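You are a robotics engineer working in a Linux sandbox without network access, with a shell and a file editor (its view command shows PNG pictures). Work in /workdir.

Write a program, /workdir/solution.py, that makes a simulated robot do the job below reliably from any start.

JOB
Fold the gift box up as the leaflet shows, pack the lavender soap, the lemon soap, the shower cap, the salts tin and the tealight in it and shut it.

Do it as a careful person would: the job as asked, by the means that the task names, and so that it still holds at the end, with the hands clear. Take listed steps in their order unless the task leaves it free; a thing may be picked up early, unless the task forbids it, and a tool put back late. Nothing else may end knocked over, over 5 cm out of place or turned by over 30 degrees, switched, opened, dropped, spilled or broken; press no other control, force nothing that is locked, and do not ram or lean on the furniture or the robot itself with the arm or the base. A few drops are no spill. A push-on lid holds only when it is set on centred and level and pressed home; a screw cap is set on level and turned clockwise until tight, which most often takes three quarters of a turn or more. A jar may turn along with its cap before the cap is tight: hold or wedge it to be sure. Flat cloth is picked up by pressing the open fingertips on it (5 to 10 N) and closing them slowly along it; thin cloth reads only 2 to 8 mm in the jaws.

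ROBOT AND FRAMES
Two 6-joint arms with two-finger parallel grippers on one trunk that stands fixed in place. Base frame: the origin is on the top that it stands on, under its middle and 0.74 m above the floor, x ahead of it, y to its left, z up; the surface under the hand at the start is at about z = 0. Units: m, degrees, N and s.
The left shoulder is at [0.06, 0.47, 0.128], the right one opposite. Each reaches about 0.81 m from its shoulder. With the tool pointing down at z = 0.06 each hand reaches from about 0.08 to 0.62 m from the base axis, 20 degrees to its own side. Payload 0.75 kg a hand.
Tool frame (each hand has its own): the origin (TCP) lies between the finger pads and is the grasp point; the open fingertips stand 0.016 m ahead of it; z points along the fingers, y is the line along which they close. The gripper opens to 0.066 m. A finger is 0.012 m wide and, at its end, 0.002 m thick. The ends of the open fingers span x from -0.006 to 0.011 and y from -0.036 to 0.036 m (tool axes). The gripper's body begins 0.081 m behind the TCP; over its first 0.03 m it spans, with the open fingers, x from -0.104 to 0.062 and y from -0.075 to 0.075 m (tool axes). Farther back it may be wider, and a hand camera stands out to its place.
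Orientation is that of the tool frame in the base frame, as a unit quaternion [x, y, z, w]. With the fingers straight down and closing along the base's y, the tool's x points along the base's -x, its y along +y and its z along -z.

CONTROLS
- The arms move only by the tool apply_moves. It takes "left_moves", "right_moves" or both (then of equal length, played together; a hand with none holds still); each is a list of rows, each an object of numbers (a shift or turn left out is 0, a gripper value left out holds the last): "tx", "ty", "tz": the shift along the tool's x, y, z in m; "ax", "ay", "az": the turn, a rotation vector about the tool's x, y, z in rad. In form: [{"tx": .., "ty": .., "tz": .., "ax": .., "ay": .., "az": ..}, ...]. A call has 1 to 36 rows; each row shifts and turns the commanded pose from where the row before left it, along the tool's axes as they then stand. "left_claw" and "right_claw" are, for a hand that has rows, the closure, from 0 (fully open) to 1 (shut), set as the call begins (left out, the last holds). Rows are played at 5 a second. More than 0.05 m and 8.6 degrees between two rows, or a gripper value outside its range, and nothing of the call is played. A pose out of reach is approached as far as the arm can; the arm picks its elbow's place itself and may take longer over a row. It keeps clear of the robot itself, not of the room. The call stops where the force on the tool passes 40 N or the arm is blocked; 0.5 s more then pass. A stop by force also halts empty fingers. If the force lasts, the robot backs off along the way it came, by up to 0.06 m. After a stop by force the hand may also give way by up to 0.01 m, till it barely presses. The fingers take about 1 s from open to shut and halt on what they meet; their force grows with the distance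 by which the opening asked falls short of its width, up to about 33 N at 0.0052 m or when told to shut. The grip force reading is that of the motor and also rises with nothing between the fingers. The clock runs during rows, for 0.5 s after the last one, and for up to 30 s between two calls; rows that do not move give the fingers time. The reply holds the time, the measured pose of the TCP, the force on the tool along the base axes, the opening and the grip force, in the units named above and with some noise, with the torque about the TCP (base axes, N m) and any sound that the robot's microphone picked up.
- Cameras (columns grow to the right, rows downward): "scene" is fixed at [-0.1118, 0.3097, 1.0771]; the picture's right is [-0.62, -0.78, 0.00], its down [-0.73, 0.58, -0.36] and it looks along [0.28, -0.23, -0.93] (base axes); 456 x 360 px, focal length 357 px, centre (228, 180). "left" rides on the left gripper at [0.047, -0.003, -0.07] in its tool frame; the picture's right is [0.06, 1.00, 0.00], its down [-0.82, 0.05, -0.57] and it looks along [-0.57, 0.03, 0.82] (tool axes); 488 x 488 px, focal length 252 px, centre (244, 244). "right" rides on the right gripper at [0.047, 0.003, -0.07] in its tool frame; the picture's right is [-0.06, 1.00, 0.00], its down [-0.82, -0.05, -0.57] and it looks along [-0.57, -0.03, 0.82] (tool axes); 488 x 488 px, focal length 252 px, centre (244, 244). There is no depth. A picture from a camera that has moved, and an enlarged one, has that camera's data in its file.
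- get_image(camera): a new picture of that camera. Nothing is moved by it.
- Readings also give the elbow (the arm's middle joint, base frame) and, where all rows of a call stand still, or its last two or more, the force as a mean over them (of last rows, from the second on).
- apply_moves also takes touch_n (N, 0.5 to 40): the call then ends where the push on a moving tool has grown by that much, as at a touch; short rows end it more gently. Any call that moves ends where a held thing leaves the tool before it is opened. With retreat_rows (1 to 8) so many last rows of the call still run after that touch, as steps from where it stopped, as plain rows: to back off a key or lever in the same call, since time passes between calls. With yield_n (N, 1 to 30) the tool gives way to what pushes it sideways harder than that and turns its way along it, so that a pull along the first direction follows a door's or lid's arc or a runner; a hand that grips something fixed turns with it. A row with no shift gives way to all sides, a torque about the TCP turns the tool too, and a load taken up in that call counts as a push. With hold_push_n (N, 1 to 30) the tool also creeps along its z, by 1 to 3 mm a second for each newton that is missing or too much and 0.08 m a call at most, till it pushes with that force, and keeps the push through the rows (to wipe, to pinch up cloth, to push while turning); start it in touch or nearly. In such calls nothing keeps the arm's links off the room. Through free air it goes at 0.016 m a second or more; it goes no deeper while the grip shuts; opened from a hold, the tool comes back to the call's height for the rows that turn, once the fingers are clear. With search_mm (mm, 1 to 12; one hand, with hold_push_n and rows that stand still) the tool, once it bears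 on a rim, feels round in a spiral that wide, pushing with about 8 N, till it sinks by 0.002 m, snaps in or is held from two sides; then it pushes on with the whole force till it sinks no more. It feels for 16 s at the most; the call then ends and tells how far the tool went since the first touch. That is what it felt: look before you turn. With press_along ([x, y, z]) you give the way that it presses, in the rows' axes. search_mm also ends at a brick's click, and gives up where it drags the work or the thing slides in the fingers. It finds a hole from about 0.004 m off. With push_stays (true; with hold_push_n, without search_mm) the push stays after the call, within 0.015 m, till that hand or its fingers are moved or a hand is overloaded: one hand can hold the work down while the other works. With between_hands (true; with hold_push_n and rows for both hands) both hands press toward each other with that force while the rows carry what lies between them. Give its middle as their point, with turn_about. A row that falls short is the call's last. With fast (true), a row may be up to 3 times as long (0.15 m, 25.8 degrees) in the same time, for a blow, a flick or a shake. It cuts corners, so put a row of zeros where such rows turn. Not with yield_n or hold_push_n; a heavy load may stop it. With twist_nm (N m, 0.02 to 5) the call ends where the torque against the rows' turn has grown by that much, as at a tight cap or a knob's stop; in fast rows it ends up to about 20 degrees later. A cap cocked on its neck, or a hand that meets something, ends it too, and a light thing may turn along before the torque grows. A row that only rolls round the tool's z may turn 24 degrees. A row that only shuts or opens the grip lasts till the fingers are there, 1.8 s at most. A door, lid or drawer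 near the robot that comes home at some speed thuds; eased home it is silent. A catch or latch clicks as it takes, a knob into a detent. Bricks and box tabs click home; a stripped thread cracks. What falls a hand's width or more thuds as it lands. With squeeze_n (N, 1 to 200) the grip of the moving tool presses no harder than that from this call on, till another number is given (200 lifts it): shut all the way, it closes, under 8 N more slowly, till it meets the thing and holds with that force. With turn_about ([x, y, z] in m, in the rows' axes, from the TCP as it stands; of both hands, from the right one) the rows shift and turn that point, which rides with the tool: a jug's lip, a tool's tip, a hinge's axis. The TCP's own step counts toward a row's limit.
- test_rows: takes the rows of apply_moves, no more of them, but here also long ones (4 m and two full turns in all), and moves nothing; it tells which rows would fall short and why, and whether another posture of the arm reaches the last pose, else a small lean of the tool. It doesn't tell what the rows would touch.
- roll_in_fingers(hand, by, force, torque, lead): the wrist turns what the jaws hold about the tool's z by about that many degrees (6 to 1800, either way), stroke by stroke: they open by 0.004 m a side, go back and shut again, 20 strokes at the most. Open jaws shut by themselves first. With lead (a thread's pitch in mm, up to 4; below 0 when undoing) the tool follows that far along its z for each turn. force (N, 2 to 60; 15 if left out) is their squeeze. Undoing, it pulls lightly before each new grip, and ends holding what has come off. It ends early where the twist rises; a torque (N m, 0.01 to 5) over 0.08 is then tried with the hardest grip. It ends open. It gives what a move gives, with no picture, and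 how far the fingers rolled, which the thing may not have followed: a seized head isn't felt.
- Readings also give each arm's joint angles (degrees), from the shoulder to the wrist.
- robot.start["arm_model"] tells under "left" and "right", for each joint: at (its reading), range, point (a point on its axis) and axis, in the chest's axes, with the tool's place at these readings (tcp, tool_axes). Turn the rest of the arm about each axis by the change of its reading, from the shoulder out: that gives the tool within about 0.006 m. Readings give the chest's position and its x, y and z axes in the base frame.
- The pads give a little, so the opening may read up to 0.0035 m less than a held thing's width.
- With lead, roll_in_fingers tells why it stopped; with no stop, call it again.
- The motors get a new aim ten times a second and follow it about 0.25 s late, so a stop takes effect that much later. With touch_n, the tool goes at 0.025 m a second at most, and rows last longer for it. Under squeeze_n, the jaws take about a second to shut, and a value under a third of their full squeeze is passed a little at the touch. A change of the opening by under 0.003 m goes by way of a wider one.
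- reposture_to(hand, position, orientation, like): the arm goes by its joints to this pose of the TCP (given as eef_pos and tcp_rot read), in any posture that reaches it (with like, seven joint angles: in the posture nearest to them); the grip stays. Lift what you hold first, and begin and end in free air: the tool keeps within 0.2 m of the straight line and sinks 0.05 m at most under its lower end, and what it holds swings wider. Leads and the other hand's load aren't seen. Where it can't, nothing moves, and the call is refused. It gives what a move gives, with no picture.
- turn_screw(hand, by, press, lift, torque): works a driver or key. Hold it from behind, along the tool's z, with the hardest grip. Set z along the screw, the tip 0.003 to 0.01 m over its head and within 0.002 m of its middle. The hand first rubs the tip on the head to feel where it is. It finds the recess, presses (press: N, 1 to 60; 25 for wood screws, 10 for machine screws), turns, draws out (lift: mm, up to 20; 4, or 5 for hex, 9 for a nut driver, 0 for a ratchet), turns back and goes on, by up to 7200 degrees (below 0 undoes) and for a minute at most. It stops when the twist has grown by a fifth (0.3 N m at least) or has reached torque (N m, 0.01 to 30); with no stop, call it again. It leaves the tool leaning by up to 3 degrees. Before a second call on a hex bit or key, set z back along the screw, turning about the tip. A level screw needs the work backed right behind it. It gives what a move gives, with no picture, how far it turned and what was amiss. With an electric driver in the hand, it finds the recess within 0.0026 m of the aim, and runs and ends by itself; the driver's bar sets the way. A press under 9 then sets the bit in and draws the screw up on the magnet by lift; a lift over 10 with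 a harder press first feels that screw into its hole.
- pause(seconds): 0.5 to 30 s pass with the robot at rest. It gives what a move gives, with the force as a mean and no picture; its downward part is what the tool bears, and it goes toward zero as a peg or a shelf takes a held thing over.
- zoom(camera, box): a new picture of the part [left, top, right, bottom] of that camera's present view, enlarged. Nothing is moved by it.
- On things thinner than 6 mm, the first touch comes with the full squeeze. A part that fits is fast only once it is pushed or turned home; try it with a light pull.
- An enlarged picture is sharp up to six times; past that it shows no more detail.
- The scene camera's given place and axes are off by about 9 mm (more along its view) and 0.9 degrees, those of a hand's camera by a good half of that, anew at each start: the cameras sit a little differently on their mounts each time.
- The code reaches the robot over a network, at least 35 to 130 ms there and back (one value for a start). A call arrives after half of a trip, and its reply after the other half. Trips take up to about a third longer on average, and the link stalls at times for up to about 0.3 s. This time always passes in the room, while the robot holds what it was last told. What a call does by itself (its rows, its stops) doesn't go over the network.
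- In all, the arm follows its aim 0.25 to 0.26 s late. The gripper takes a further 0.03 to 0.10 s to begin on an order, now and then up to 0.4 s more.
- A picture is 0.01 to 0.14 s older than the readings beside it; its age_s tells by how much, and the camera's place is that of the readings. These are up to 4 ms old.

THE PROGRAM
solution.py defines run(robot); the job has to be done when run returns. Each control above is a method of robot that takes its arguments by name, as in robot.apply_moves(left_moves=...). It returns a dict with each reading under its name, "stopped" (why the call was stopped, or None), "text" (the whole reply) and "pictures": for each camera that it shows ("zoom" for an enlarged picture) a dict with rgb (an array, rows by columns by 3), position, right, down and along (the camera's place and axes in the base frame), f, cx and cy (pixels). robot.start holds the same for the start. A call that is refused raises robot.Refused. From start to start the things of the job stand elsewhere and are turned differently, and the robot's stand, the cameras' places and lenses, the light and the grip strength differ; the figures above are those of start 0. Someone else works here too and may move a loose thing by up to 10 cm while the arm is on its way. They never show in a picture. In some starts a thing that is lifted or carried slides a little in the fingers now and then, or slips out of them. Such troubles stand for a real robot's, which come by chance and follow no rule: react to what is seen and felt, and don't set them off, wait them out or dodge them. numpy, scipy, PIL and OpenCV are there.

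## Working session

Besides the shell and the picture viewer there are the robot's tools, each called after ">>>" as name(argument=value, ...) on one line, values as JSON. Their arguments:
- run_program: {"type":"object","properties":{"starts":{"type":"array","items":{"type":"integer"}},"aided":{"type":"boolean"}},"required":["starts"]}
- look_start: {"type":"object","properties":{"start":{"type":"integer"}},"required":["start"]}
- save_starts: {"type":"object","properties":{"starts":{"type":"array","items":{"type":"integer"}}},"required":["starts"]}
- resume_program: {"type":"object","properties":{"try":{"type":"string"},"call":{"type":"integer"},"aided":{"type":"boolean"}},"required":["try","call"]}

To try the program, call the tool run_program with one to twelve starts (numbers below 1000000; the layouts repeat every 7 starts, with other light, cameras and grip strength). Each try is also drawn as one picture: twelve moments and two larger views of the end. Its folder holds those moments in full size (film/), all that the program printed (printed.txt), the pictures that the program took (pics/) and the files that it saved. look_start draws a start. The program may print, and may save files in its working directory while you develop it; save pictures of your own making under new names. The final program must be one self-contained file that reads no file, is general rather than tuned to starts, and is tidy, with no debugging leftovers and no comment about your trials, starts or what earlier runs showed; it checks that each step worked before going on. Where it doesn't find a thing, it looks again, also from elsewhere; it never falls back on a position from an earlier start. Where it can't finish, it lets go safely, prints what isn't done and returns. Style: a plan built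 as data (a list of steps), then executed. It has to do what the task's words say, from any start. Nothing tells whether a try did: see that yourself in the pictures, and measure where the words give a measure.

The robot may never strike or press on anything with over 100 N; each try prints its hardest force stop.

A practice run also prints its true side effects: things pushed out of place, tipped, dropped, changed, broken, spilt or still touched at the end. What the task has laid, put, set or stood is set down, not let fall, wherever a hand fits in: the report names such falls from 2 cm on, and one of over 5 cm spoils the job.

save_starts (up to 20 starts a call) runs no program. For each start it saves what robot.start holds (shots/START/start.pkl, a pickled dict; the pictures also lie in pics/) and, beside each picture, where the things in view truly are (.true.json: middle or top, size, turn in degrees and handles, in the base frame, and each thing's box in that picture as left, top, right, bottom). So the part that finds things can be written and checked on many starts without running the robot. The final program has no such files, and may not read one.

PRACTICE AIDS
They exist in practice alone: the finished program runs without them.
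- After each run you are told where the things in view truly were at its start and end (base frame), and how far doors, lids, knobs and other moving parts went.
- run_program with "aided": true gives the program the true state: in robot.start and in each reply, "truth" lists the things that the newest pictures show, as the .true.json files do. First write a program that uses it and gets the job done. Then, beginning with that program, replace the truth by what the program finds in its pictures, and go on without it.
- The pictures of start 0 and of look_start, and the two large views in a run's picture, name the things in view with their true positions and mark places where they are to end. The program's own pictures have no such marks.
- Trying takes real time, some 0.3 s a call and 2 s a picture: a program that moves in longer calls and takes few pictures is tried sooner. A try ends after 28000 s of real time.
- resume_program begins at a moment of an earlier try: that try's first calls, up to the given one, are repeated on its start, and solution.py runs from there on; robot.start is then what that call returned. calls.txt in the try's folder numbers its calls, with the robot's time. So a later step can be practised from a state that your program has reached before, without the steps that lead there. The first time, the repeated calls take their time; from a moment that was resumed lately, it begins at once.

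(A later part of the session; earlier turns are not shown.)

```bash
cd /workdir && cat src/motion.py src/stage.py
```

```text
# ---------------------------------------------------------------- moving both arms
REST = vec(0, -25, 105, 0, 95, 0)


class Motion:
    """The robot's arms, among the things that are believed to be on the table."""

    def __init__(self, robot):
        self.robot, self.reply, self.clicks = robot, robot.start, 0
        self.caution, self.setbacks = 0.0, 0
        self.arms = {hand: Arm(hand, robot.start) for hand in SIGN}
        self.box, self.angles, self.items, self.ground = np.eye(4), dict.fromkeys(NAMES, 0.0), {}, None
        self.chance = np.random.default_rng(0)

    def take(self, reply):
        self.reply = reply
        self.clicks += reply["text"].count("click")
        for arm in self.arms.values():
            arm.read(reply)

    def play(self, paths, push=None, claw=None, carrying=False, **limits):
        """Lead hands along their paths together; push gives forces (N) and claw the jaws' openings (m)."""
        paths = {hand: self.arms[hand].eased(list(path)) for hand, path in paths.items()}
        length = max(len(path) for path in paths.values())
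        groups = {hand: self.arms[hand].rows(path + [path[-1]] * (length - len(path)), (push or {}).get(hand, NONE))
                  for hand, path in paths.items()}
        rows = {hand: [] for hand in paths}
        for step in zip(*groups.values()):
            for hand, group in zip(groups, step):
                rows[hand] += group + [{}] * (max(map(len, step)) - len(group))
        claws = {hand + "_claw": float(np.clip(1 - width / OPEN, 0, 1)) for hand, width in (claw or {}).items()}
        for k in range(0, max(map(len, rows.values())), 36):
            moves = {hand + "_moves": rows[hand][k:k + 36] for hand in rows}
            self.take(self.robot.apply_moves(**moves, **claws, **limits))
            if "out of reach" in self.reply["text"]:
                for hand in paths:
                    self.arms[hand].halt()
                self.caution = min(self.caution + 0.004, 0.012)
                raise Short("a pose was out of reach")
            if self.reply["stopped"]:
                pushing = {hand: (arm.aim, arm.push) for hand, arm in self.arms.items() if arm.push.any()}
                for arm in self.arms.values():
                    arm.halt()
                if "left the tool" not in self.reply["stopped"] or carrying:
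                    raise Trouble(self.reply["stopped"])
                ends = {hand: [T] for hand, (T, _) in pushing.items()} | {hand: paths[hand][-1:] for hand in paths}
                return self.play(ends, {hand: force for hand, (_, force) in pushing.items()}, claw, True)

    def go(self, hand, goal, step=0.03, push=NONE, **limits):
        self.play({hand: blend(self.arms[hand].aim, goal, step)}, {hand: push}, **limits)

    def jaws(self, hand, width, rows=3, **limits):
        self.play({hand: [self.arms[hand].aim] * rows}, None, {hand: width}, **limits)

    def wait(self, seconds):
        self.take(self.robot.pause(seconds=seconds))

    def poise(self, goals, height=0.009, **limits):
        """Bring hands down to just above their goals, where it shows by how much each arm runs high or low."""
        self.play({hand: blend(self.arms[hand].aim, raised(T, height), 0.015) for hand, T in goals.items()}, **limits)
        for hand in goals:
            self.arms[hand].trim()

    def press(self, goals):
        """Set fingertips down on something firm, lightly at first."""
        self.poise(goals)
        for force, least in ((3, 0), (12, -0.003)):
            self.play({hand: blend(self.arms[hand].aim, T, 0.005) for hand, T in goals.items()}, dict.fromkeys(goals, -force * Z))
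            for hand in goals:
                self.arms[hand].bear(least)

    def let_up(self):
        """Lift the hands that press on the card."""
        paths = {hand: blend(arm.aim, raised(arm.aim, 0.035), 0.018) for hand, arm in self.arms.items() if arm.push.any()}
        if paths:
            self.play(paths)

    def leeway(self, hand, q, width, other=False):
        """Room left till the robot's own guard stops an arm; if asked, also for coming near the other arm."""
        arm, partner = self.arms[hand], self.arms[OTHER[hand]]
        a = arm.felt(q, width)
        room = own_gap(hand, q - arm.offset, a)
        if other:
            room = np.minimum(room, gap(a, balls(partner.hand, partner.q, partner.width)) - 0.008)
        return room - self.caution

    def back_off(self):
        """After a stop: lift the hands that are down among the things, aslant where the robot itself is in the way."""
        for hand, arm in self.arms.items():
            goals = pose(0.07 * Z + np.r_[[NONE], 0.04 * turn(2, np.arange(0, 360, 45)) @ X]) @ arm.aim
            room = np.minimum(self.leeway(hand, ik(hand, goals), arm.width, True), 0)
            for goal in goals[np.argsort(-room, kind="stable")[:3]] if arm.pose[2, 3] < 0.13 else []:
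                with contextlib.suppress(Trouble):
                    self.go(hand, goal, 0.015)
                    break

    @property
    def lying(self):
        """Whether back wall and lid are down on the table, or nearly."""
        return self.angles["back"] + self.angles["lid"] < 28

    def placed(self):
        return [item for item in self.items.values() if item.pose is not None]

    def item_balls(self, without=None):
        return np.concatenate([np.zeros((0, 4))] + [item.balls for item in self.placed() if item is not without])

    def holds(self, item):
        """Whether an item lies within the walls."""
        x, y, z = apply(np.linalg.inv(self.box), item.pose[:3, 3])
        return self.angles["front"] > 80 and abs(x) < HX - 0.012 and abs(y) < HY - 0.015 and z < 0.03

    def contents(self):
        """Points on top of the packed items, in the box frame."""
        tops = [item.balls[:, :3] + 0.008 * Z for item in self.placed() if self.holds(item)]
        return apply(np.linalg.inv(self.box), np.concatenate([np.zeros((0, 3))] + tops))

    def route(self, hand, goal, width, load):
        """A path through free air, or None: straight up, across by the joints, and straight down."""
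        arm, other = self.arms[hand], self.arms[OTHER[hand]].balls
        items, card = self.item_balls(load), apply(self.box, card_points(self.angles))
        carried = np.zeros((0, 4)) if load is None else vec((0.014, 0, 0.004, 0.026), (-0.014, 0, 0.004, 0.026))

        def room(q, skip=0):
            a = balls(hand, q, width)
            b = np.concatenate([with_radii(apply(fk(hand, q), carried[:, :3]), carried[:, 3]), a], 1)
            b = b[:, skip and skip + len(carried):]
            return np.min([self.leeway(hand, q, width, True), mast_gap(a, 0.036), gap(a, other) - 0.012, self.ground.gap(b) - 0.004,
                           gap(b, items) - 0.005, point_gap(b, card) - 0.01, table_gap(b) - 0.005], 0)

        def ladder(T):
            """Joint angles on the way straight up from a pose, as far as that way is clear."""
            q = ik(hand, np.array([raised(T, h) for h in np.arange(0, 0.3, 0.02)]))
            clear = np.array([room(q, FINGERS), point_gap(balls(hand, q, width)[:, :FINGERS], card) - 0.012])
            return q[:np.argmax(np.r_[(clear < np.minimum(clear[:, :1], 0) - 0.004).any(0), True])]

        def across(a, b):
            n = max(len(blend(fk(hand, a), fk(hand, b), 0.042, 7.2)), int(np.abs(b - a).max() / 7.2) + 1)
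            return a + (b - a) * np.arange(1, n + 1)[:, None] / n

        if gap(balls(hand, ik(hand, goal), width), other) < 0.008:
            return None
        up, down = ladder(arm.aim), ladder(goal)
        least = min(0, room(up[:1], FINGERS)[0], room(down[:1], FINGERS)[0]) - 0.003
        ends = list(itertools.product(np.flatnonzero(room(up) > least), np.flatnonzero(room(down) > least)))
        ends.sort(key=lambda e: e[0] + e[1] + 0.5 * abs(e[0] - e[1]))
        tries = [(end, 0) for end in ends[:40:2] + ends[40::9]]
        tries += [(ends[self.chance.integers(len(ends))], 6 + k / 12) for k in range(300 if ends else 0)]
        path = None
        for (i, j), spread in tries:
            via = (up[i] + down[j]) / 2 + spread * self.chance.normal(size=6) * (1, 1, 1, 0.5, 1, 1)
            via[1] -= spread / 2
            middle = np.r_[across(up[i], via), across(via, down[j])] if spread else across(up[i], down[j])
            stops = np.r_[up[i:i + 1], middle]
            clear = room(np.r_[middle, (stops[1:] + stops[:-1]) / 2]).min()
            if clear > (least if path is None else min(least + 0.002, 0)):
                least, path = clear, list(fk(hand, np.r_[up[i:0:-2][::-1], middle, down[:j][::2][::-1]][:-1])) + [goal]
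            if least > 0:
                break
        return path

    def travel(self, hand, goal, claw=None, load=None, spare=2):
        """Go to a pose through free air; the other arm makes way if it has to."""
        arm, other = self.arms[hand], OTHER[hand]
        width, arm.rise, arm.sag = max(arm.width, claw or 0), 0.0, 0.0
        path = self.route(hand, goal, width, load)
        try:
            if path is None and np.abs(self.arms[other].goal - REST).max() > 8:
                away = self.route(other, fk(other, REST), self.arms[other].width, None)
                if away:
                    self.play({other: away})
                    path = self.route(hand, goal, width, load)
            if path is None:
                raise Trouble("no free way for the %s hand" % hand)
            self.play({hand: path}, None, None if claw is None else {hand: claw}, load is not None)
            arm.learn()
        except Short:
            if not spare:
                raise
            self.travel(hand, goal, claw, load, spare - 1)

    def bring(self, goals):
        """Bring hands to their poses, each with its opening; the one whose place is free goes first."""
        self.let_up()
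        order = sorted(goals, key=lambda h: gap(balls(h, ik(h, goals[h][0]), OPEN), self.arms[OTHER[h]].balls) < 0.02)
        for hand in order * 2:
            if not close_to(self.arms[hand].aim, goals[hand][0], 0.003, 1):
                self.travel(hand, *goals[hand])

    def rest(self):
        self.bring({hand: (fk(hand, REST), None) for hand in SIGN})


# ---------------------------------------------------------------- moving the items
def grasp_options():
    """Ways to hold an item across its short side, in the item's frame."""
    return Part([Option([aim(vec(0, 0, 0.005 + 0.0055 * sin(abs(lean))), leaning(X, lean), roll * Y)], abs(lean) / 25)
                 for lean in (0, 20, -20) for roll in (1, -1)], [OPEN], 0.075)


GRASPS, UPRIGHT = grasp_options(), slice(2)


def grasp_costs(cell, hand, item, places, width):
    """For each place of an item and each grasp: what it costs this hand among the other things."""
    costs = GRASPS.costs(cell, hand, places, 0.003)
    good = np.isfinite(costs)
    a = hand_balls((places[:, None] @ GRASPS.keys[:, 1])[good], width)
    card = apply(cell.box, card_points(cell.angles))
    card = card[card[:, 2] > 0.008]
    room = np.minimum(gap(a, cell.item_balls(item)), 2 * point_gap(a, card))
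    costs[good] += np.where(room > -0.012, 150 * np.maximum(0.006 - room, 0), np.inf)
    astride = (np.abs(apply(np.linalg.inv(places), card)[..., :2]) < vec(item.size[0], width) / 2 + 0.005).all(-1).any(-1)
    return np.where(astride[:, None], np.inf, costs)


def handiness(cell, hand, item, places):
    """For each place of an item, what it costs this hand to take it from there with upright fingers."""
    stances = places[:, None] @ item.turns
    return grasp_costs(cell, hand, item, stances.reshape(-1, 4, 4), OPEN)[:, UPRIGHT].reshape(len(places), -1).min(1)


def takers(cell, item):
    return [hand for hand in SIGN if np.isfinite(handiness(cell, hand, item, item.pose[None])[0])]


def elbow_room(cell, item, spots):
    """For each spot, how much room an item has there."""
    a = with_radii(spots[:, None] * (1, 1, 0) + 0.01 * Z, np.linalg.norm(item.rim, axis=1).max())
    return np.min([lookup(cell.ground.table, spots) - 0.04, cell.ground.gap(a) - 0.01, gap(a, cell.item_balls(item)),
                   point_gap(a, apply(cell.box, card_points(cell.angles)))]
                  + [post_gap(a, *plinth, 1) for plinth in PLINTHS], 0)


def ways_out(cell, item):
    """Places to which an item that cannot be grasped where it lies can be drawn, and what taking it from there costs."""
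    shifts = np.array([length * turn(2, heading) @ X for length in (0.035, 0.06, 0.09) for heading in range(0, 360, 15)])
    rooms = np.array([elbow_room(cell, item, item.pose[:3, 3] + share * shifts) for share in (0, 0.33, 0.66, 1)])
    places = pose(np.r_[[NONE], shifts[rooms.min(0) > np.minimum(rooms[0], 0) - 0.004]]) @ item.pose
    return places, np.min([handiness(cell, hand, item, places) for hand in SIGN], 0)


def pull(cell, item, places, extra):
    """With shut fingertips on its top, draw an item from the first of some places to the best of them."""
    tips = pressing([item.size[2] * Z])
    card = apply(cell.box, card_points(cell.angles))
    a = hand_balls(places[:, None] @ tips.keys[:, 1], 0)
    clear = np.minimum(gap(a, cell.item_balls(item)), point_gap(a, card)) > 0
    costs = np.array([np.where(clear, tips.costs(cell, hand, places, 0.004), np.inf) for hand in SIGN])
    total = costs[:, :1] + costs + extra[:, None] + 30 * np.linalg.norm(places[:, :3, 3] - item.pose[:3, 3], axis=1)[:, None]
    if not np.isfinite(total.min()):
        raise Trouble("no way to get at the " + item.name)
    h, p, t = np.unravel_index(total.argmin(), total.shape)
    hand, before, tip = list(SIGN)[h], item.pose, tips.keys[t, 1]
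    hover, shift = raised(before @ tip, 0.05), places[p, :3, 3] - before[:3, 3]
    cell.travel(hand, hover, 0.045)
    cell.spot(hand, item)
    if close_to(before, item.pose, 0.015, 360) and close_to(hover, cell.arms[hand].aim, 0.02, 5):
        touch = pose(item.pose[:3, 3], before[:3, :3]) @ tip
        cell.jaws(hand, 0)
        cell.press({hand: touch})
        cell.go(hand, pose(shift) @ touch, 0.006, 2 * unit(shift) - 6 * Z)
        item.pose = pose(shift) @ item.pose
        cell.go(hand, raised(cell.arms[hand].aim, 0.06), 0.02)
        cell.jaws(hand, 0.045)
        cell.spot(hand, item)


def choose_grasp(cell, item, places, extra):
    """The best hand, the item's pose as it is grasped, the grasp, and the place to take it to."""
    starts = item.pose @ item.turns
    best, choice = np.inf, None
    for hand in SIGN:
        picks = grasp_costs(cell, hand, item, starts, OPEN)
        if np.isfinite(picks).any():
            rolls = [ik(hand, T[:, None] @ GRASPS.keys[:, 1])[..., 5] for T in (starts, places)]
            total = (picks[:, None] + grasp_costs(cell, hand, item, places, item.size[1] + 0.01) + extra[:, None]
                     + np.abs(rolls[0][:, None] - rolls[1]) / 600 + np.abs(rolls[0] - cell.arms[hand].q[5])[:, None] / 600)
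            s, p, g = np.unravel_index(total.argmin(), total.shape)
            if total[s, p, g] < best:
                best, choice = total[s, p, g], (hand, starts[s], GRASPS.keys[g, 1], places[p])
    if choice is None:
        raise Trouble("no way to take the " + item.name)
    return choice


def grips(cell, hand, item):
    return abs(cell.arms[hand].width - item.size[1]) < 0.007


def set_down(cell, hand, item, place, grasp):
    goal = place @ grasp
    cell.poise({hand: goal}, 0.025, carrying=True)
    cell.go(hand, goal, 0.005, -1.5 * Z, carrying=True)
    cell.jaws(hand, item.size[1] + 0.01)
    item.pose = place
    cell.go(hand, raised(goal, 0.065), 0.02)


def carry(cell, item, places, extra, boxed=False):
    """Take an item to the best of some places and set it down there; if that fails, put it back or find it again."""
    cell.let_up()
    for _ in range(6):
        if not takers(cell, item):
            pull(cell, item, *ways_out(cell, item))
            continue
        hand, start, grasp, place = choose_grasp(cell, item, places, extra)
        hover, box = raised(start @ grasp, 0.06), cell.box
        cell.travel(hand, hover, OPEN)
        cell.spot(hand, item)
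        start = pose(item.pose[:3, 3], (start if item.round else item.pose)[:3, :3])
        if close_to(hover, raised(start @ grasp, 0.06), 0.02, 20) and close_to(hover, cell.arms[hand].aim, 0.02, 5):
            break
    else:
        raise Trouble("the %s does not stay put" % item.name)
    cell.poise({hand: start @ grasp}, 0.03)
    cell.go(hand, start @ grasp, 0.01)
    cell.jaws(hand, 0, 6, squeeze_n=16)
    try:
        if not grips(cell, hand, item):
            raise Trouble("the %s is not in the fingers" % item.name)
        cell.travel(hand, raised(place @ grasp, 0.065), load=item)
        if not grips(cell, hand, item):
            raise Trouble("the %s has slipped out" % item.name)
        grasp = cell.grasp_seen(hand, item, grasp)
        if boxed and not close_to(box, cell.box, 0.025, 8):
            raise Moved("the box has moved")
        set_down(cell, hand, item, cell.box @ np.linalg.inv(box) @ place if boxed else place, grasp)
    except Trouble:
        cell.jaws(hand, 0)
        if grips(cell, hand, item):
            cell.travel(hand, raised(start @ grasp, 0.065), load=item)
            set_down(cell, hand, item, start, grasp)
        else:
            item.pose = pose(cell.arms[hand].pose[:3, 3] * (1, 1, 0))
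            cell.jaws(hand, OPEN)
            cell.back_off()
            cell.search(item)
        raise
    cell.spot(hand, item)


def park(cell, item, busy, box):
    """Set an item aside, off the busy balls and well off the line along which the box gets slid."""
    spots = np.c_[GRID[::4, ::4].reshape(-1, 2), np.zeros(GRID[::4, ::4, 0].size)]
    spots = spots[np.minimum(elbow_room(cell, item, spots), gap(with_radii(spots[:, None], 0.04), busy)) > 0.025]
    x, y, _ = apply(np.linalg.inv(box), spots).T
    extra = (20 * np.maximum(0.28 - np.hypot(x, y - np.clip(y, -0.2, 0.5)), 0)
             + 3 * np.linalg.norm(spots - item.pose[:3, 3], axis=1) + 6 * np.maximum(0.05 - spots[:, 0], 0)
             + 0.3 * cell.setbacks * cell.chance.random(len(spots)))
    best = np.argsort(extra)[:150]
    places = pose(spots[best, None], turn(2, np.arange(0, 180, 45))).reshape(-1, 4, 4)
    carry(cell, item, places, np.repeat(extra[best], 4))


def clear_way(cell, busy, box):
    """Set aside the items that are in the way of these balls; tell whether there were any."""
    found = [item for item in cell.items.values() if not cell.holds(item) and gap(item.balls, busy) < 0.012]
    for item in sorted(found, key=lambda item: -np.linalg.norm(item.pose[:3, 3] - box[:3, 3])):
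        park(cell, item, busy, box)
    return bool(found)


class Packing:
    """The job of putting an item in its place in the box, with a hand that can take it from where it lies."""

    def __init__(self, cell, load):
        self.item, self.card = cell.items[load.name], thinned(card_points(cell.angles))
        self.hands = takers(cell, self.item)
        self.room = 0 if self.hands or cell.holds(self.item) else 0.14
        self.hands = self.hands or [min(SIGN, key=lambda hand: np.linalg.norm(SHOULDER[hand] - self.item.pose[:3, 3]))]

    def solve(self, cell, boxes, slack=0.0):
        costs = [GRASPS.costs(cell, hand, boxes @ self.item.slot, slack)[:, UPRIGHT].min(1) for hand in self.hands]
        crowding = self.room - cdist(apply(np.linalg.inv(boxes), self.item.pose[:3, 3])[:, :2], self.card[:, :2]).min(1)
        return cell.ground.card_cost(boxes, self.card, slack) + np.min(costs, 0) + 100 * np.maximum(crowding, 0), [None] * len(boxes)

    def prepare(self, cell, choice):
        return cell


def pack(cell, load):
    """Set an item in its place, midway between its neighbours; one that lies amiss in the box may have to be drawn there."""
    item = cell.items[load.name]
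    item.packings += 1
    if cell.holds(item) and not takers(cell, item):
        place = pose((cell.box @ item.slot)[:3, 3], item.pose[:3, :3])
        pull(cell, item, np.array([item.pose, place]), vec(np.inf, 0))
        return
    shifts = np.arange(-0.006, 0.007, 0.0015)
    places = cell.box @ pose(shifts[:, None] * X) @ item.slot
    crowding = np.maximum(0.012 - gap(item.balls_at(places), cell.item_balls(item)), 0)
    places = places[np.argmin(crowding + 0.3 * np.abs(shifts))] @ pose(R=turn(2, np.arange(0, 360, 90 if item.round else 180)))
    carry(cell, item, places, np.zeros(len(places)), True)


# ---------------------------------------------------------------- moving the box
class Stations:
    """Poses that the box can be slid to, the easiest first, by ways that keep well off other things."""

    def __init__(self, cell):
        yaw, card = yaw_of(cell.box), thinned(np.r_[card_points(cell.angles), COVER["floor"] + 0.02 * Z])
        headings = 180 * round(yaw / 180) + np.arange(-45, 46, 7.5) if cell.lying else [yaw]
        grid = np.stack(np.meshgrid(np.arange(0.056, 0.42, 0.012), np.arange(-0.3, 0.301, 0.025), headings), -1)
        self.places = np.r_[[(*cell.box[:2, 3], yaw)], grid.reshape(-1, 3)]
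        risk = cell.ground.card_cost(flat(*self.places.T), card, 0.12, 0.018)
        i, j = cKDTree(self.places / (0.012, 0.025, 7.5)).query_pairs(2.3, output_type="ndarray").T
        toll = np.linalg.norm((self.places[i] - self.places[j]) / (1, 1, 250), axis=1) * (8 + 8 * (risk[i] ** 2 + risk[j] ** 2))
        effort, self.before = dijkstra(sparse.csr_matrix((toll + 1e-6, (i, j)), (len(risk),) * 2), False, 0, True)
        self.order = np.argsort(effort)[1:np.isfinite(effort).sum()]
        self.boxes, self.effort = flat(*self.places[self.order].T), effort[self.order]

    def way(self, k):
        """The box's poses on the way to one of them."""
        stops = [self.order[k]]
        while stops[0]:
            stops.insert(0, self.before[stops[0]])
        boxes = flat(*self.places[stops].T)
        return np.array([T for a, b in zip(boxes, boxes[1:]) for T in blend(a, b, 0.013, 2.6)])


DRAG_ROWS = {"floor": (0, -0.035, 0.045, -0.06), "back": (0.122,), "lid": (0.23, 0.19, 0.27)}


@functools.lru_cache(None)
def drag_options(panel):
    return pressing([(x, y, CARD) for y in DRAG_ROWS[panel] for x in (0, 0.055, -0.055)])


def standing(cell):
    """Points, in the box frame, on what stands in the way of fingers that slide the box."""
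    card = card_points(cell.angles | ({"back": 0, "lid": 0} if cell.lying else {}))
    return np.r_[card[card[:, 2] > 0.008], cell.contents()]


def choose_drag(cell, way):
    """Fingertips that lead the box as far along the way as can be.

    One can shift it, it takes two to turn it; where they can, they keep out of a box that has things in it."""
    boxes, card = np.r_[cell.box[None], way], standing(cell)

    @functools.lru_cache(None)
    def costs(hand, panel):
        part = drag_options(panel)
        room = point_gap(part.balls, card).min(1)
        return np.maximum.accumulate(part.costs(cell, hand, boxes, 0.002)) + np.where(room > 0.004, 80 * np.maximum(0.025 - room, 0), np.inf)

    def offers(team, end):
        """The team's best options (cost, picks), without those in which its hands would be in each other's way."""
        tables = [costs(*member)[end] + 1 for member in team]
        best = [np.argsort(table)[:120] for table in tables]
        total = sum(np.ix_(*[table[k] for table, k in zip(tables, best)]))
        if len(team) > 1:
            a, b = (drag_options(panel).balls[k, 1] for (_, panel), k in zip(team, best))
            total[np.array([gap(b, one) for one in a]) < 0.016] = np.inf
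        return [(total[at], [(hand, drag_options(panel), k[i]) for (hand, panel), k, i in zip(team, best, at)])
                for at in zip(*np.unravel_index(np.argsort(total, None)[:12], total.shape)) if np.isfinite(total[at])]
    outside, astride = ([[(hand, panel), (OTHER[hand], "lid")] for hand in SIGN if cell.lying] for panel in ("back", "floor"))
    singles = [[(hand, "floor")] for hand in SIGN if abs(yaw_of(np.linalg.inv(cell.box) @ way[-1])) < 2]
    choices = [outside] * bool(len(cell.contents())) + [singles + astride + outside]
    for teams, end in itertools.product(choices, range(len(way), 0, -1)):
        for _, picks in sorted((offer for team in teams for offer in offers(team, end)), key=lambda offer: offer[0]):
            if len(picks) == 1 or all(gap(*[part.arm(cell, hand, box, k) for hand, part, k in picks]) > 0.012 for box in boxes[:end + 1:3]):
                return way[:end], {hand: part.keys[k, 1] for hand, part, k in picks}
    raise Trouble("no way to slide the box")


def drag(cell, hands, way):
    """Lead the box along a stretch of its way with the fingertips that stand on it."""
    before = cell.box
    tips = {hand: np.linalg.inv(before) @ cell.arms[hand].aim for hand in hands}
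    shifts = {hand: (way[-1] @ T - before @ T)[:3, 3] for hand, T in tips.items()}
    longest = max(map(np.linalg.norm, shifts.values())) + 1e-4
    pushes = {}
    for hand, shift in shifts.items():
        cell.arms[hand].bear(-0.004, 0.0007)
        outward = unit(cell.arms[hand].pose[:3, 3] - SHOULDER[hand]) @ shift
        down = max(np.linalg.norm(shift) - 0.25 * outward, 0.5 * longest)
        pushes[hand] = (12 if len(cell.contents()) else 9) * (0.6 * shift - down * Z) / longest
    steps = [T for a, b in zip([before, *way], way) for T in blend(a, b, 0.007, 1.3)]
    cell.slid(way[-1])
    cell.play({hand: [box @ T for box in [before, before] + steps] for hand, T in tips.items()}, pushes)


def slide(cell, way):
    """Slide the box along the way, or as far as it goes without setting the fingertips anew; look between the stretches."""
    way, tips = choose_drag(cell, way)
    start, card = cell.box, thinned(card_points(cell.angles))
    boxes = np.r_[start[None], way]
    busy = [with_radii(apply(boxes[min(2, len(way)):], card), 0.008)] + [hand_balls(boxes @ T, 0) for T in tips.values()]
    clear_way(cell, np.concatenate([a.reshape(-1, 4) for a in busy]), way[-1])
    slope = np.tan(np.radians(cell.angles["back"]))
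    cell.bring({hand: (cell.box @ raised(T, 0.035 + slope * max(T[1, 3] - HY, 0)), 0) for hand, T in tips.items()})
    cell.confirm(next(iter(tips)), start)
    cell.press({hand: cell.box @ T for hand, T in tips.items()})

    def slipped(hand):
        before, now = point_gap(hand_balls(np.array([tips[hand], np.linalg.inv(cell.box) @ cell.arms[hand].pose]), 0), standing(cell))
        return now < min(before - 0.005, 0.014)
    try:
        for k, stretch in enumerate(np.array_split(way, len(way) // 5 + 1) + [way[-1:]]):
            if k:
                cell.look("scene")
                arrived = close_to(cell.box, way[-1], 0.007, 2 if len(tips) > 1 else 360)
                if arrived or any(map(slipped, tips)) or not close_to(cell.box, stretch[0], 0.035, 10):
                    break
            drag(cell, tips, stretch if len(tips) > 1 else pose(stretch[:, :3, 3], cell.box[:3, :3]))
        cell.let_up()
    except Trouble:
        cell.back_off()
    cell.look(next(iter(tips)), True)


def best_station(cell, jobs):
    """A way to a pose of the box that suits the first job that can be done at all, and if possible the others."""
    stations = Stations(cell)
    boxes, effort = stations.boxes, stations.effort
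    for job in jobs.values():
        costs = np.full(len(boxes), np.inf)
        for k in range(0, len(boxes), 150):
            if np.sort(costs)[7] < effort[k] + 0.3:
                break
            costs[k:k + 150] = job.solve(cell, boxes[k:k + 150])[0] + effort[k:k + 150]
        best = np.argsort(costs)[:min(40, np.isfinite(costs).sum())]
        if len(best):
            later = sum(0.5 * np.minimum(other.solve(cell, boxes[best])[0], 3)
                        for other in jobs.values() if other is not job)
            return stations.way(best[np.argmin(costs[best] + later)])
    raise Trouble("no place for the box from which to go on")


def stage(cell, step):
    """Choose a part of a step, and see to it that the box lies right for it and that no item is in the way."""
    for slides in range(8):
        jobs = step.order(cell, step.parts)
        patience = slides + max(cell.setbacks - 4, 0) + 3 * (step.order is in_turn and step.parts[0] not in jobs)
        solved = {part: job.solve(cell, cell.box[None], 0.004 if patience else 0.001) for part, job in jobs.items()}
        if not solved:
            raise Trouble("it seems done already")
        part = min(solved, key=lambda part: solved[part][0][0])
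        (cost,), (choice,) = solved[part]
        if cost < 3 - min(cell.setbacks, 2) + 2 * patience:
            return part, jobs[part].prepare(cell, choice)
        slide(cell, best_station(cell, jobs))
    raise Trouble("the box does not come to lie right")
```

```bash
cd /workdir && cat src/ops.py src/arm.py
```

```text
# ---------------------------------------------------------------- folding
class Team:
    """One hand works on the card while the other pins it; poses and forces are given in the box frame."""

    def __init__(self, cell, hand, work, hold):
        self.cell, self.hand, self.holder, self.work, self.hold = cell, hand, OTHER[hand], work, hold

    def engage(self, width):
        cell, box = self.cell, self.cell.box
        cell.bring({self.hand: (box @ raised(self.work.keys[0], 0.035), width),
                    self.holder: (box @ raised(self.hold.keys[0], 0.035), 0)})
        cell.confirm(self.hand, box)

    def pin(self):
        self.cell.press({self.holder: self.cell.box @ self.hold.keys[0]})

    def lead(self, path, push=NONE, brace=None, claw=None, **limits):
        cell, R = self.cell, self.cell.box[:3, :3]
        paths, pushes = {self.hand: [cell.box @ T for T in path]}, {self.hand: R @ push}
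        if brace is not None:
            paths[self.holder], pushes[self.holder] = [cell.arms[self.holder].aim], R @ brace - (12 + 1.5 * np.linalg.norm(brace)) * Z
        cell.play(paths, pushes, None if claw is None else {self.hand: claw}, **limits)
        if brace is not None:
            cell.arms[self.holder].bear(-0.003)

    def guide(self, path, push=NONE, work=None):
        """Lead the helping hand, and with it the working one if that has a path too."""
        paths = {hand: [self.cell.box @ T for T in way] for hand, way in ((self.holder, path), (self.hand, work)) if way}
        self.cell.play(paths, {self.holder: self.cell.box[:3, :3] @ push})

    def place(self):
        return np.linalg.inv(self.cell.box) @ self.cell.arms[self.hand].pose

    def insist(self, goal, push=NONE):
        """Hold a pose against the card's resistance: what the soft arm falls short is added to its aim."""
        more = NONE
        for _ in range(2):
            short = (goal - self.place())[:3, 3]
            if np.linalg.norm(short) > 0.0025:
                more = unit(more + short) * min(np.linalg.norm(more + short), 0.012)
                self.lead([pose(more) @ goal] * 2, push)

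    def touch(self, goal, deeper=0.0):
        """Set a fingertip lightly on the table."""
        self.cell.poise({self.hand: self.cell.box @ goal}, 0.006)
        self.lead([raised(goal, height) for height in (0.003, 0.001, 0)], -3 * Z)
        self.cell.arms[self.hand].bear(-0.003, deeper)

    def sink(self):
        """Where the card holds the soft arm up, aim lower by that much."""
        arm = self.cell.arms[self.hand]
        for _ in range(2):
            if abs((arm.pose - arm.aim)[2, 3]) > 0.002:
                arm.trim()
                self.cell.play({self.hand: [arm.aim] * 2})

    @contextlib.contextmanager
    def pinching(self, force):
        self.cell.jaws(self.hand, 0, squeeze_n=force)
        try:
            yield
        finally:
            self.cell.jaws(self.hand, NARROW)

    def look(self, **expected):
        self.cell.expect(**expected)
        self.cell.look(self.hand)

    def look_on(self, **expected):
        """Look with the helping hand, whose fingers open for that."""
        self.cell.expect(**expected)
        self.cell.jaws(self.holder, OPEN, 4)
        self.cell.look(self.holder)
        self.cell.jaws(self.holder, 0, 4)


def steps(step, *stops):
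    """Values on the way through some stops, without the first, at most a step apart."""
    return [value for a, b in zip(stops, stops[1:])
            for value in np.linspace(a, b, int(np.abs(np.subtract(b, a)).sum() / step) + 2)[1:]]


def meet_edge(team, lever, force, tilt):
    """Let the outer fingertip glide over the table up to a flap's cut edge; if it rides up on the card, press it down more."""
    arm, rim = team.cell.arms[team.hand], functools.partial(lever.rim, 0, tilt=tilt)
    weight = 2 + 3 * np.clip(digging(team.hand, arm.q, -team.cell.box[:3, :3] @ lever.out), 0, 0.7)
    for deeper in (0, 0.002, 0.004):
        team.lead([rim(0.008, 0.016)])
        team.touch(rim(0.008), deeper)
        away, low = (team.place()[:3, 3] - rim()[:3, 3]) @ lever.out, arm.pose[2, 3]
        team.lead([rim(share * away) for share in (1, 1, 0.75, 0.5, 0.25, 0)], -7 * lever.out - (weight + 1.5) * Z, 4 * lever.out)
        if arm.pose[2, 3] < low + 0.0018:
            break
    team.lead([rim()], -force * lever.out - weight * Z)


def nudge(team, lever, force, tilt):
    """Lift a flat flap a little by friction on its cut edge; its crease then keeps it just off the table."""
    arm, rim = team.cell.arms[team.hand], functools.partial(lever.rim, 0, tilt=tilt)
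    meet_edge(team, lever, force, tilt)
    low = arm.pose[2, 3]
    for height in (0.003, 0.004, 0.005, 0.0065):
        team.lead([rim(0, height)], -force * lever.out)
        if arm.pose[2, 3] - low > 0.002:
            break
    team.lead([rim(0, height)], -0.4 * force * lever.out)
    team.lead([rim(more, height) for more in (0.004, 0.011)])


def scuff(team, lever, hinges, top=40):
    """Open a flat flap so far that it stays open by enough for a fingertip to fit under it."""
    cell = team.cell
    for force, tilt in ((7, 5), (8, 7.5), (6, 6)):
        nudge(team, lever, force, tilt)
        meet_edge(team, lever, 10, tilt)
        team.lead([lever.rim(a, tilt=12) for a in top * vec(0.12, 0.3, 0.5, 0.75, 1, 1, 1, 1, 1)], -9 * lever.out)
        felt = cell.arms[team.hand].force @ cell.box[:3, :3] @ lever.out > 2.5 or close_to(team.place(), lever.rim(top, tilt=12), 0.006, 90)
        team.look(**{name: (felt * top / len(hinges), 20) for name in hinges})
        lifted = sum(cell.angles[name] for name in hinges) > 22
        team.lead([lever.rim(top, 0.012, tilt=12), lever.rim(25, 0.014)], brace=NONE)
        if lifted:
            return
    raise Trouble("the flap does not come up")


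def bite(team, lever):
    """Get the outer fingertip under a flap that stands a little open."""
    team.lead([lever.rim(0, more, height) for more, height in ((0.011, 0.008), (0.007, 0.002), (0.002, 0.001), (-0.004, 0.001))],
              -3 * lever.out, NONE, OPEN)


def fold_flap(team, fold):
    """Fold a flap over far enough that it springs back to where it is wanted."""
    cell, lever, name = team.cell, team.work.lever, fold.name
    top = fold.top + 6 * (45 < cell.angles[name] < fold.rest[name][0])
    team.pin()
    if cell.angles[name] < 45:
        if cell.angles[name] < 6:
            scuff(team, lever, [name])
        bite(team, lever)
        team.lead([lever.face(a, OPEN) for a in (13, 26, 39, 52, 65)], -3 * lever.out)
    else:
        team.lead([lever.face(a, OPEN) for a in (30, 42, 54, 65)], -2 * lever.out, NONE)
    if np.linalg.norm(cell.arms[team.hand].force) > 15 and not close_to(team.place(), lever.face(65, OPEN), 0.007, 90):
        team.lead([lever.face(a, OPEN) for a in (50, 35, 20)] + [lever.rim(25, 0.014)])
        raise Trouble("something holds the flap down")
    team.lead([lever.face(65, width) for width in np.linspace(OPEN, NARROW, 4)[1:]], -2 * lever.out, claw=NARROW)
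    team.lead([lever.face(a) for a in np.linspace(65, top, 9)[1:]], -2 * lever.out)
    team.insist(lever.face(top), -2 * lever.out)
    cell.wait(fold.dwell)
    back = min(fold.rest[name][0] - 3, 80)
    team.lead([lever.face(a) for a in np.linspace(top, back, 6)[1:]] + [raised(lever.face(back - 10), 0.035)])
    team.look(**{name: (np.mean(fold.rest[name]), 15)}, **{ear: (-20, 15) for ear in HINGES if PANELS[ear][0] == name})


def tuck_ear(team, fold):
    """Take an ear by its upper edge and turn it in far enough that it springs back to square."""
    cell, roll, name = team.cell, team.work.roll, fold.name
    start, side = cell.angles[name], cell.angles["side" + name[-1]]
    grip, taken, top = ear_pose(name, start, roll, side), max(start, EAR_START), fold.top if start < 90 else 70
    team.pin()
    team.lead(blend(team.place(), raised(grip, 0.035)) + [raised(grip, height) for height in (0.024, 0.012, 0)]
              + [ear_pose(name, a, roll, side) for a in steps(10, start, taken)])
    with team.pinching(200):
        if cell.arms[team.hand].width < 0.001:
            raise Trouble("the ear is not in the fingers")
        team.lead([ear_pose(name, a, roll) for a in steps(8, taken, top)])
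        cell.wait(fold.dwell)
        team.lead([ear_pose(name, a, roll) for a in steps(8, top, 88)])
    team.lead([raised(ear_pose(name, 88, roll), height) for height in (0.02, 0.04)])
    team.look(**{name: (87, 12)})


def stand_front(team, fold):
    """Stand the front wall up, with the fingerpad for a ramp, and break the first crease of the wall top."""
    cell, edge, wall = team.cell, team.work.lever, team.work.wall
    team.pin()
    if cell.angles["front"] < 25:
        scuff(team, edge, ["inner", "top"], 36)
        team.lead(wall.through(OPEN, (124, 16, 15), (120, 14, 25)))
        team.touch(*wall.through(OPEN, (120, 0, 25)))
        team.lead(wall.through(OPEN, (118, 0, 25), (113, 0, 25), (106, 0.5, 25)), -1.5 * wall.out - Z)
        team.lead(wall.through(OPEN, (103, 15, 25), (97, 28, 25), (88, 42, 25), (74, 55, 25)), -2 * wall.out)
    else:
        team.lead(wall.through(OPEN, (125, 90, 25), (118, 65, 25), (100, 48, 25), (86, 48, 25), (74, 55, 25)))
    team.lead(wall.through(OPEN, (55, 64, 24), (36, 72, 21), (18, 77, 18), (1, 78, 15)), -wall.out)
    path, push = wall.through(OPEN, (-7, 77, 15), (-14, 74, 15), (-20, 68, 15), (-23, 60, 15), (-24, 53, 15)), -3 * wall.out - 2 * Z
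    team.lead(path, push, 3 * wall.out)
    team.insist(path[-1], push)
    cell.wait(fold.dwell)
    team.lead(wall.through(OPEN, (-20, 68, 15), (0, 80, 15), (30, 85, 15), (60, 105, 15), (95, 108, 20)), brace=NONE)
    team.look(front=(50, 15), top=(48, 6), inner=(8, 8))


def roll_front(team, fold):
    """With one finger outside the front wall, lead the inner wall over with the other, and pinch its tabs home."""
    cell, wall = team.cell, team.work.wall
    team.pin()
    team.lead(wall.through(0.056, (115, 75, 32), (112, 50, 32), (100, 40, 32)))
    team.lead(wall.through(0.056, (85, 39, 32), (70, 38, 32), (56, 37, 32), (43, 35, 32)), brace=NONE)
    team.lead(wall.through(0.056, (32, 34, 32), (21, 33, 32), (11, 33, 32), (2, 33, 32)))
    team.lead(wall.through(0.046, (2, 37, 28), (2, 40, 25)), claw=0.046)
    team.lead(wall.through(0.04, (2, 41, 20), (2, 41, 12), (2, 41, 5)), claw=0.04)
    team.lead(wall.through(0.035, (2, 34, 0)), claw=0.035)
    team.lead(wall.through(0.03, (2, 26, 0), (2, 18, 0), (2, 8, 0)), claw=0.03)
    team.lead(wall.through(0.018, (2, 8, 0)), claw=0.018)
    clicks = cell.clicks
    team.lead(wall.through(0, *[(-2, 8, 0)] * 4), claw=0, squeeze_n=200)
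    for _ in range(6):
        if cell.clicks >= clicks + 2:
            break
        team.lead(wall.through(0, *[(-2, 8, tilt) for tilt in (4, 8, 4, 0, -4, -8, -4, 0) * 2]))
    team.lead(wall.through(0, *[(-2, 9, 0)] * 3), claw=NARROW)
    team.lead(wall.through(0, (-2, 30, 0), (-2, 55, 0), (-2, 80, 0)))
    if cell.clicks > clicks:
        team.look(front=(89, 3), top=(81, 3), inner=(99, 3))
    else:
        team.look(front=(60, 18), top=(48, 6), inner=(70, 25))


def crease_back(team, fold):
    """Lift the lid by a wing, so that it is the back wall's crease that bends, and let it down again."""
    cell, way = team.cell, team.work.way
    start, top = (cell.angles["back"], cell.angles["lid"]), back_bend(cell, fold)
    end = 0.42 * vec(*top)
    team.pin()
    team.lead([raised(wing_pose(way, *start), height) for height in (0.035, 0.024, 0.012, 0)])
    with team.pinching(20):
        team.lead([wing_pose(way, *pair) for pair in steps(6.5, start, top)], brace=NONE)
        cell.wait(fold.dwell)
        team.lead([wing_pose(way, *pair) for pair in steps(7, top, end)])
    team.lead([pose(vec(0, -0.2, 1) * height) @ wing_pose(way, *end) for height in (0.02, 0.04, 0.06)])
    team.look(back=(0.8 * end[0], 10), lid=(end[1] + start[1] / 2, 3 + abs(start[1]) + end[1]))


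def raise_lid(team, fold):
    """Swing back wall and lid over to set their creases; the other hand holds the box down, then keeps it from sliding."""
    cell, way, guard = team.cell, team.work.way, team.hold.way
    stops = raising(cell)

    def swing(*pairs):
        return [lid_pose(way, *pair) for pair in steps(7, *pairs)]
    approach = (0.048, 0.02), (0.044, 0), (0.04, -0.018), (0.02, -0.018), (0.004, -0.016), (0, -0.008), (0, 0)
    team.pin()
    team.lead([pose((0, *shift)) @ lid_pose(way, *stops[0]) for shift in approach], brace=NONE)
    team.lead(swing(*stops))
    team.guide([pose((0, -0.025, 0.055)) @ team.hold.keys[0], raised(stop_pose(guard, 0.012), 0.035)])
    team.look_on(back=(85, 10), lid=(20, 10))
    if cell.angles["back"] < 65:
        raise Trouble("the back wall has not come up")
    team.guide([raised(stop_pose(guard, 0.012), 0.018), stop_pose(guard, 0.012), stop_pose(guard)])
    team.lead(swing(stops[-1][:2], (90, fold.top)))
    cell.wait(fold.dwell)
    team.lead(swing((90, fold.top), (36, 22)) + [pose((0, 0.02, 0.01)) @ lid_pose(way, 36, 22)])
    team.guide([stop_pose(guard, 0.012), raised(stop_pose(guard, 0.012), 0.035)])
    team.look_on(back=(46, 10), lid=(33, 10))


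def steer_flap(team, start, top):
    """One hand brings the lid down and backs the box, while the other bends the flap in past the front wall."""
    cell, way, guard = team.cell, team.work.way, team.hold.way
    team.guide([raised(stop_pose(guard, 0.012), 0.018), stop_pose(guard, 0.012), stop_pose(guard)])
    team.lead([pose(shift * Y) @ hook_pose(way, *start) for shift in (0.06, 0.045, 0.03, 0.015, 0)]
              + [hook_pose(way, *pair) for pair in steps(9, start, (90, 65))])
    team.sink()
    team.guide([stop_pose(guard, 0.035), raised(stop_pose(guard, 0.045), 0.045), raised(stop_pose(guard, 0.04), 0.1)])
    team.look_on(back=(89, 3), lid=(65, 6))
    lid, flap = cell.angles["lid"], cell.angles["flap"]

    def hooked(*angles):
        return [hook_pose(way, 90, a + 65 - lid) for a in angles]
    team.guide([flap_pose(guard, lid, flap, off) for off in (0.02, 0.01, 0.004, 0)])
    for pairs in steps(8, (lid, flap), (lid + 2, top)), steps(3, (lid + 2, top), (80, top)):
        team.guide([flap_pose(guard, *pair) for pair in pairs], 2 * Y, hooked(*[a for a, _ in pairs]))
        team.sink()
    team.guide([pose((0, *shift)) @ flap_pose(guard, 80, top) for shift in ((-0.001, 0), (-0.005, 0.002), (-0.012, 0.01))],
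               work=hooked(82, 84, 85))


def tuck_lid(team, fold):
    """Get the flap in behind the front wall, unless it is there already, and press the lid home."""
    cell, way, guard = team.cell, team.work.way, team.hold.way
    home = press_pose(guard, on_lid(guard, 90, 90, 0.15))
    if cell.angles["lid"] < 78:
        steer_flap(team, (cell.angles["back"], cell.angles["lid"]), fold.top)
    else:
        team.lead([pose(shift * Y) @ hook_pose(way, 90, 82) for shift in (0.06, 0.045, 0.03, 0.015, 0)])
    team.guide([pose((0, -0.035, 0.05)) @ home, raised(home, 0.05)])
    team.guide([raised(home, height) for height in (0.035, 0.025, 0.015, 0.007, 0)], -(4 + 4 * min(cell.setbacks, 2)) * Z)
    team.lead([pose(vec(0, 0.6, 1) * height) @ hook_pose(way, 90, 87) for height in (0.01, 0.03, 0.06)])
    cell.wait(fold.dwell)
    team.guide([pose(vec(0, -0.8, 1) * height) @ home for height in (0.004, 0.02, 0.05, 0.09)])
    cell.jaws(team.holder, OPEN, 4)
    if cell.shows_contents(team.holder):
        cell.expect(back=(60, 10), lid=(52, 10), flap=(55, 20))
        raise Trouble("the lid has sprung open")
    team.look_on(back=(88, 3), lid=(92, 6), flap=(87, 3))


# ---------------------------------------------------------------- the arms
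ROW = ("tx", "ty", "tz", "ax", "ay", "az")


class Trouble(Exception):
    """A step cannot go on as planned."""


class Moved(Trouble):
    """A thing no longer lies where a move was planned for."""


class Short(Trouble):
    """An arm did not reach a pose."""


class Arm:
    """One arm: turns true tool poses into rows, allowing for joint offsets, sag and friction."""

    def __init__(self, hand, reading):
        self.hand = hand
        self.offset, self.bias, self.push = np.zeros(6), np.zeros(6), np.zeros(3)
        self.rise, self.sag = 0.0, 0.0
        self.read(reading)
        self.command, self.goal = self.raw, self.q

    def read(self, r):
        self.raw = pose(r[self.hand + "_eef_pos"], Rotation.from_quat(r[self.hand + "_tcp_rot"]).as_matrix())
        coarse, fine = np.delete(vec(*r[self.hand + "_joint angles"]), 2), ik(self.hand, self.raw)
        self.q = fine if np.abs(fine - coarse).max() < 1.5 else coarse
        self.force, self.width = vec(*r[self.hand + "_force"]), r[self.hand + "_grip_width"]

    @property
    def pose(self):
        return fk(self.hand, self.q + self.offset)

    @property
    def aim(self):
        return fk(self.hand, self.goal + self.offset)

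    @property
    def balls(self):
        return balls(self.hand, self.q + self.offset, self.width)

    def felt(self, q, width):
        """Balls that cover the arm where the robot's own guard, which goes by the readings, takes it to be."""
        return balls(self.hand, q - self.offset, width)

    def lag(self, q, way):
        """Where the joints come to rest relative to their command when they arrive moving that way."""
        points, axes, T = chain(self.hand, q)
        masses = ((0.8, 0.2 * points[1] + 0.8 * points[2]), (0.8, (points[2] + points[3]) / 2),
                  (0.9, points[3] + T[:3, :3] @ vec(-0.02, 0, 0.09)))
        load = sum(axes[1] @ np.cross(c - points[1], -9.8 * m * Z) for m, c in masses)
        friction = vec(0.17, 0.6 + 0.08 * load, 0.55, 0.15, 0.3, 0.22)
        return self.bias + vec(0, 0.2 * load - 0.5, 0, 0, 0, 0) - way * friction

    def eased(self, path):
        """The path with its last stretch slowed down, so that the soft joints do not swing past its end."""
        a, b = ik(self.hand, ([self.aim] + path)[-2]), ik(self.hand, path[-1])
        if np.abs(b - a)[:3].max() < 1.2:
            return path
        return path[:-1] + [fk(self.hand, a + share * (b - a)) for share in (0.55, 0.85)] + path[-1:]

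    def rows(self, path, push):
        """For each pose of the path, and two more to settle, the rows that lead there; push is a force to exert."""
        q, commands, way = self.q, [], np.zeros(6)
        self.push, before = push, self.push
        for k, T in enumerate(path):
            new = ik(self.hand, T) - self.offset
            way = np.clip((new - q) / 0.12, -1, 1) if np.abs(new - q).max() > 1e-6 else way
            q = new
            points, axes, _ = chain(self.hand, q)
            force = push if k else (push + before) / 2
            give = np.cross(axes, T[:3, 3] - points) @ force / STIFFNESS
            commands.append(fk(self.hand, q + give - self.lag(q, way)))
        give = np.cross(axes, T[:3, 3] - points) @ push / STIFFNESS
        commands += [fk(self.hand, q + give - self.lag(q, share * way)) for share in (1, 0.4)]
        self.goal = q
        groups = []
        for command in commands:
            groups.append([])
            for T in blend(self.command, raised(command, self.rise + self.sag), 0.048, 8.3):
                step = np.linalg.inv(self.command) @ T
                groups[-1].append(dict(zip(ROW, map(float, np.r_[step[:3, 3], logm(step[:3, :3])]))))
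                self.command = T
        return groups

    def trim(self):
        """Make up for the height by which the hand, standing on nothing firm, has missed its aim."""
        self.sag = np.clip(self.sag + self.rise - (self.pose - self.aim)[2, 3], -0.012, 0.008)

    def bear(self, least=0.0, deeper=0.0):
        """The fingertips stand on something firm: take the height at which they do for the one they were sent to."""
        points, axes, T = chain(self.hand, self.q)
        give = (np.cross(axes, T[:3, 3] - points)[:, 2] ** 2 @ np.radians(1 / STIFFNESS)) * max(self.force[2] - 20, 0)
        self.rise = np.clip((self.pose - self.aim)[2, 3] + min(give, 0.002) - deeper, least, 0.005)

    def learn(self):
        """After a move through free air: take in how far the arm fell short."""
        miss = self.q - self.goal
        if np.abs(miss).max() > 2.5:
            self.command = fk(self.hand, self.q - self.lag(self.q, 0))
        else:
            self.bias += 0.5 * np.clip(miss, -1, 1)

    def halt(self):
        self.command, self.goal, self.push = self.raw, self.q, np.zeros(3)
```

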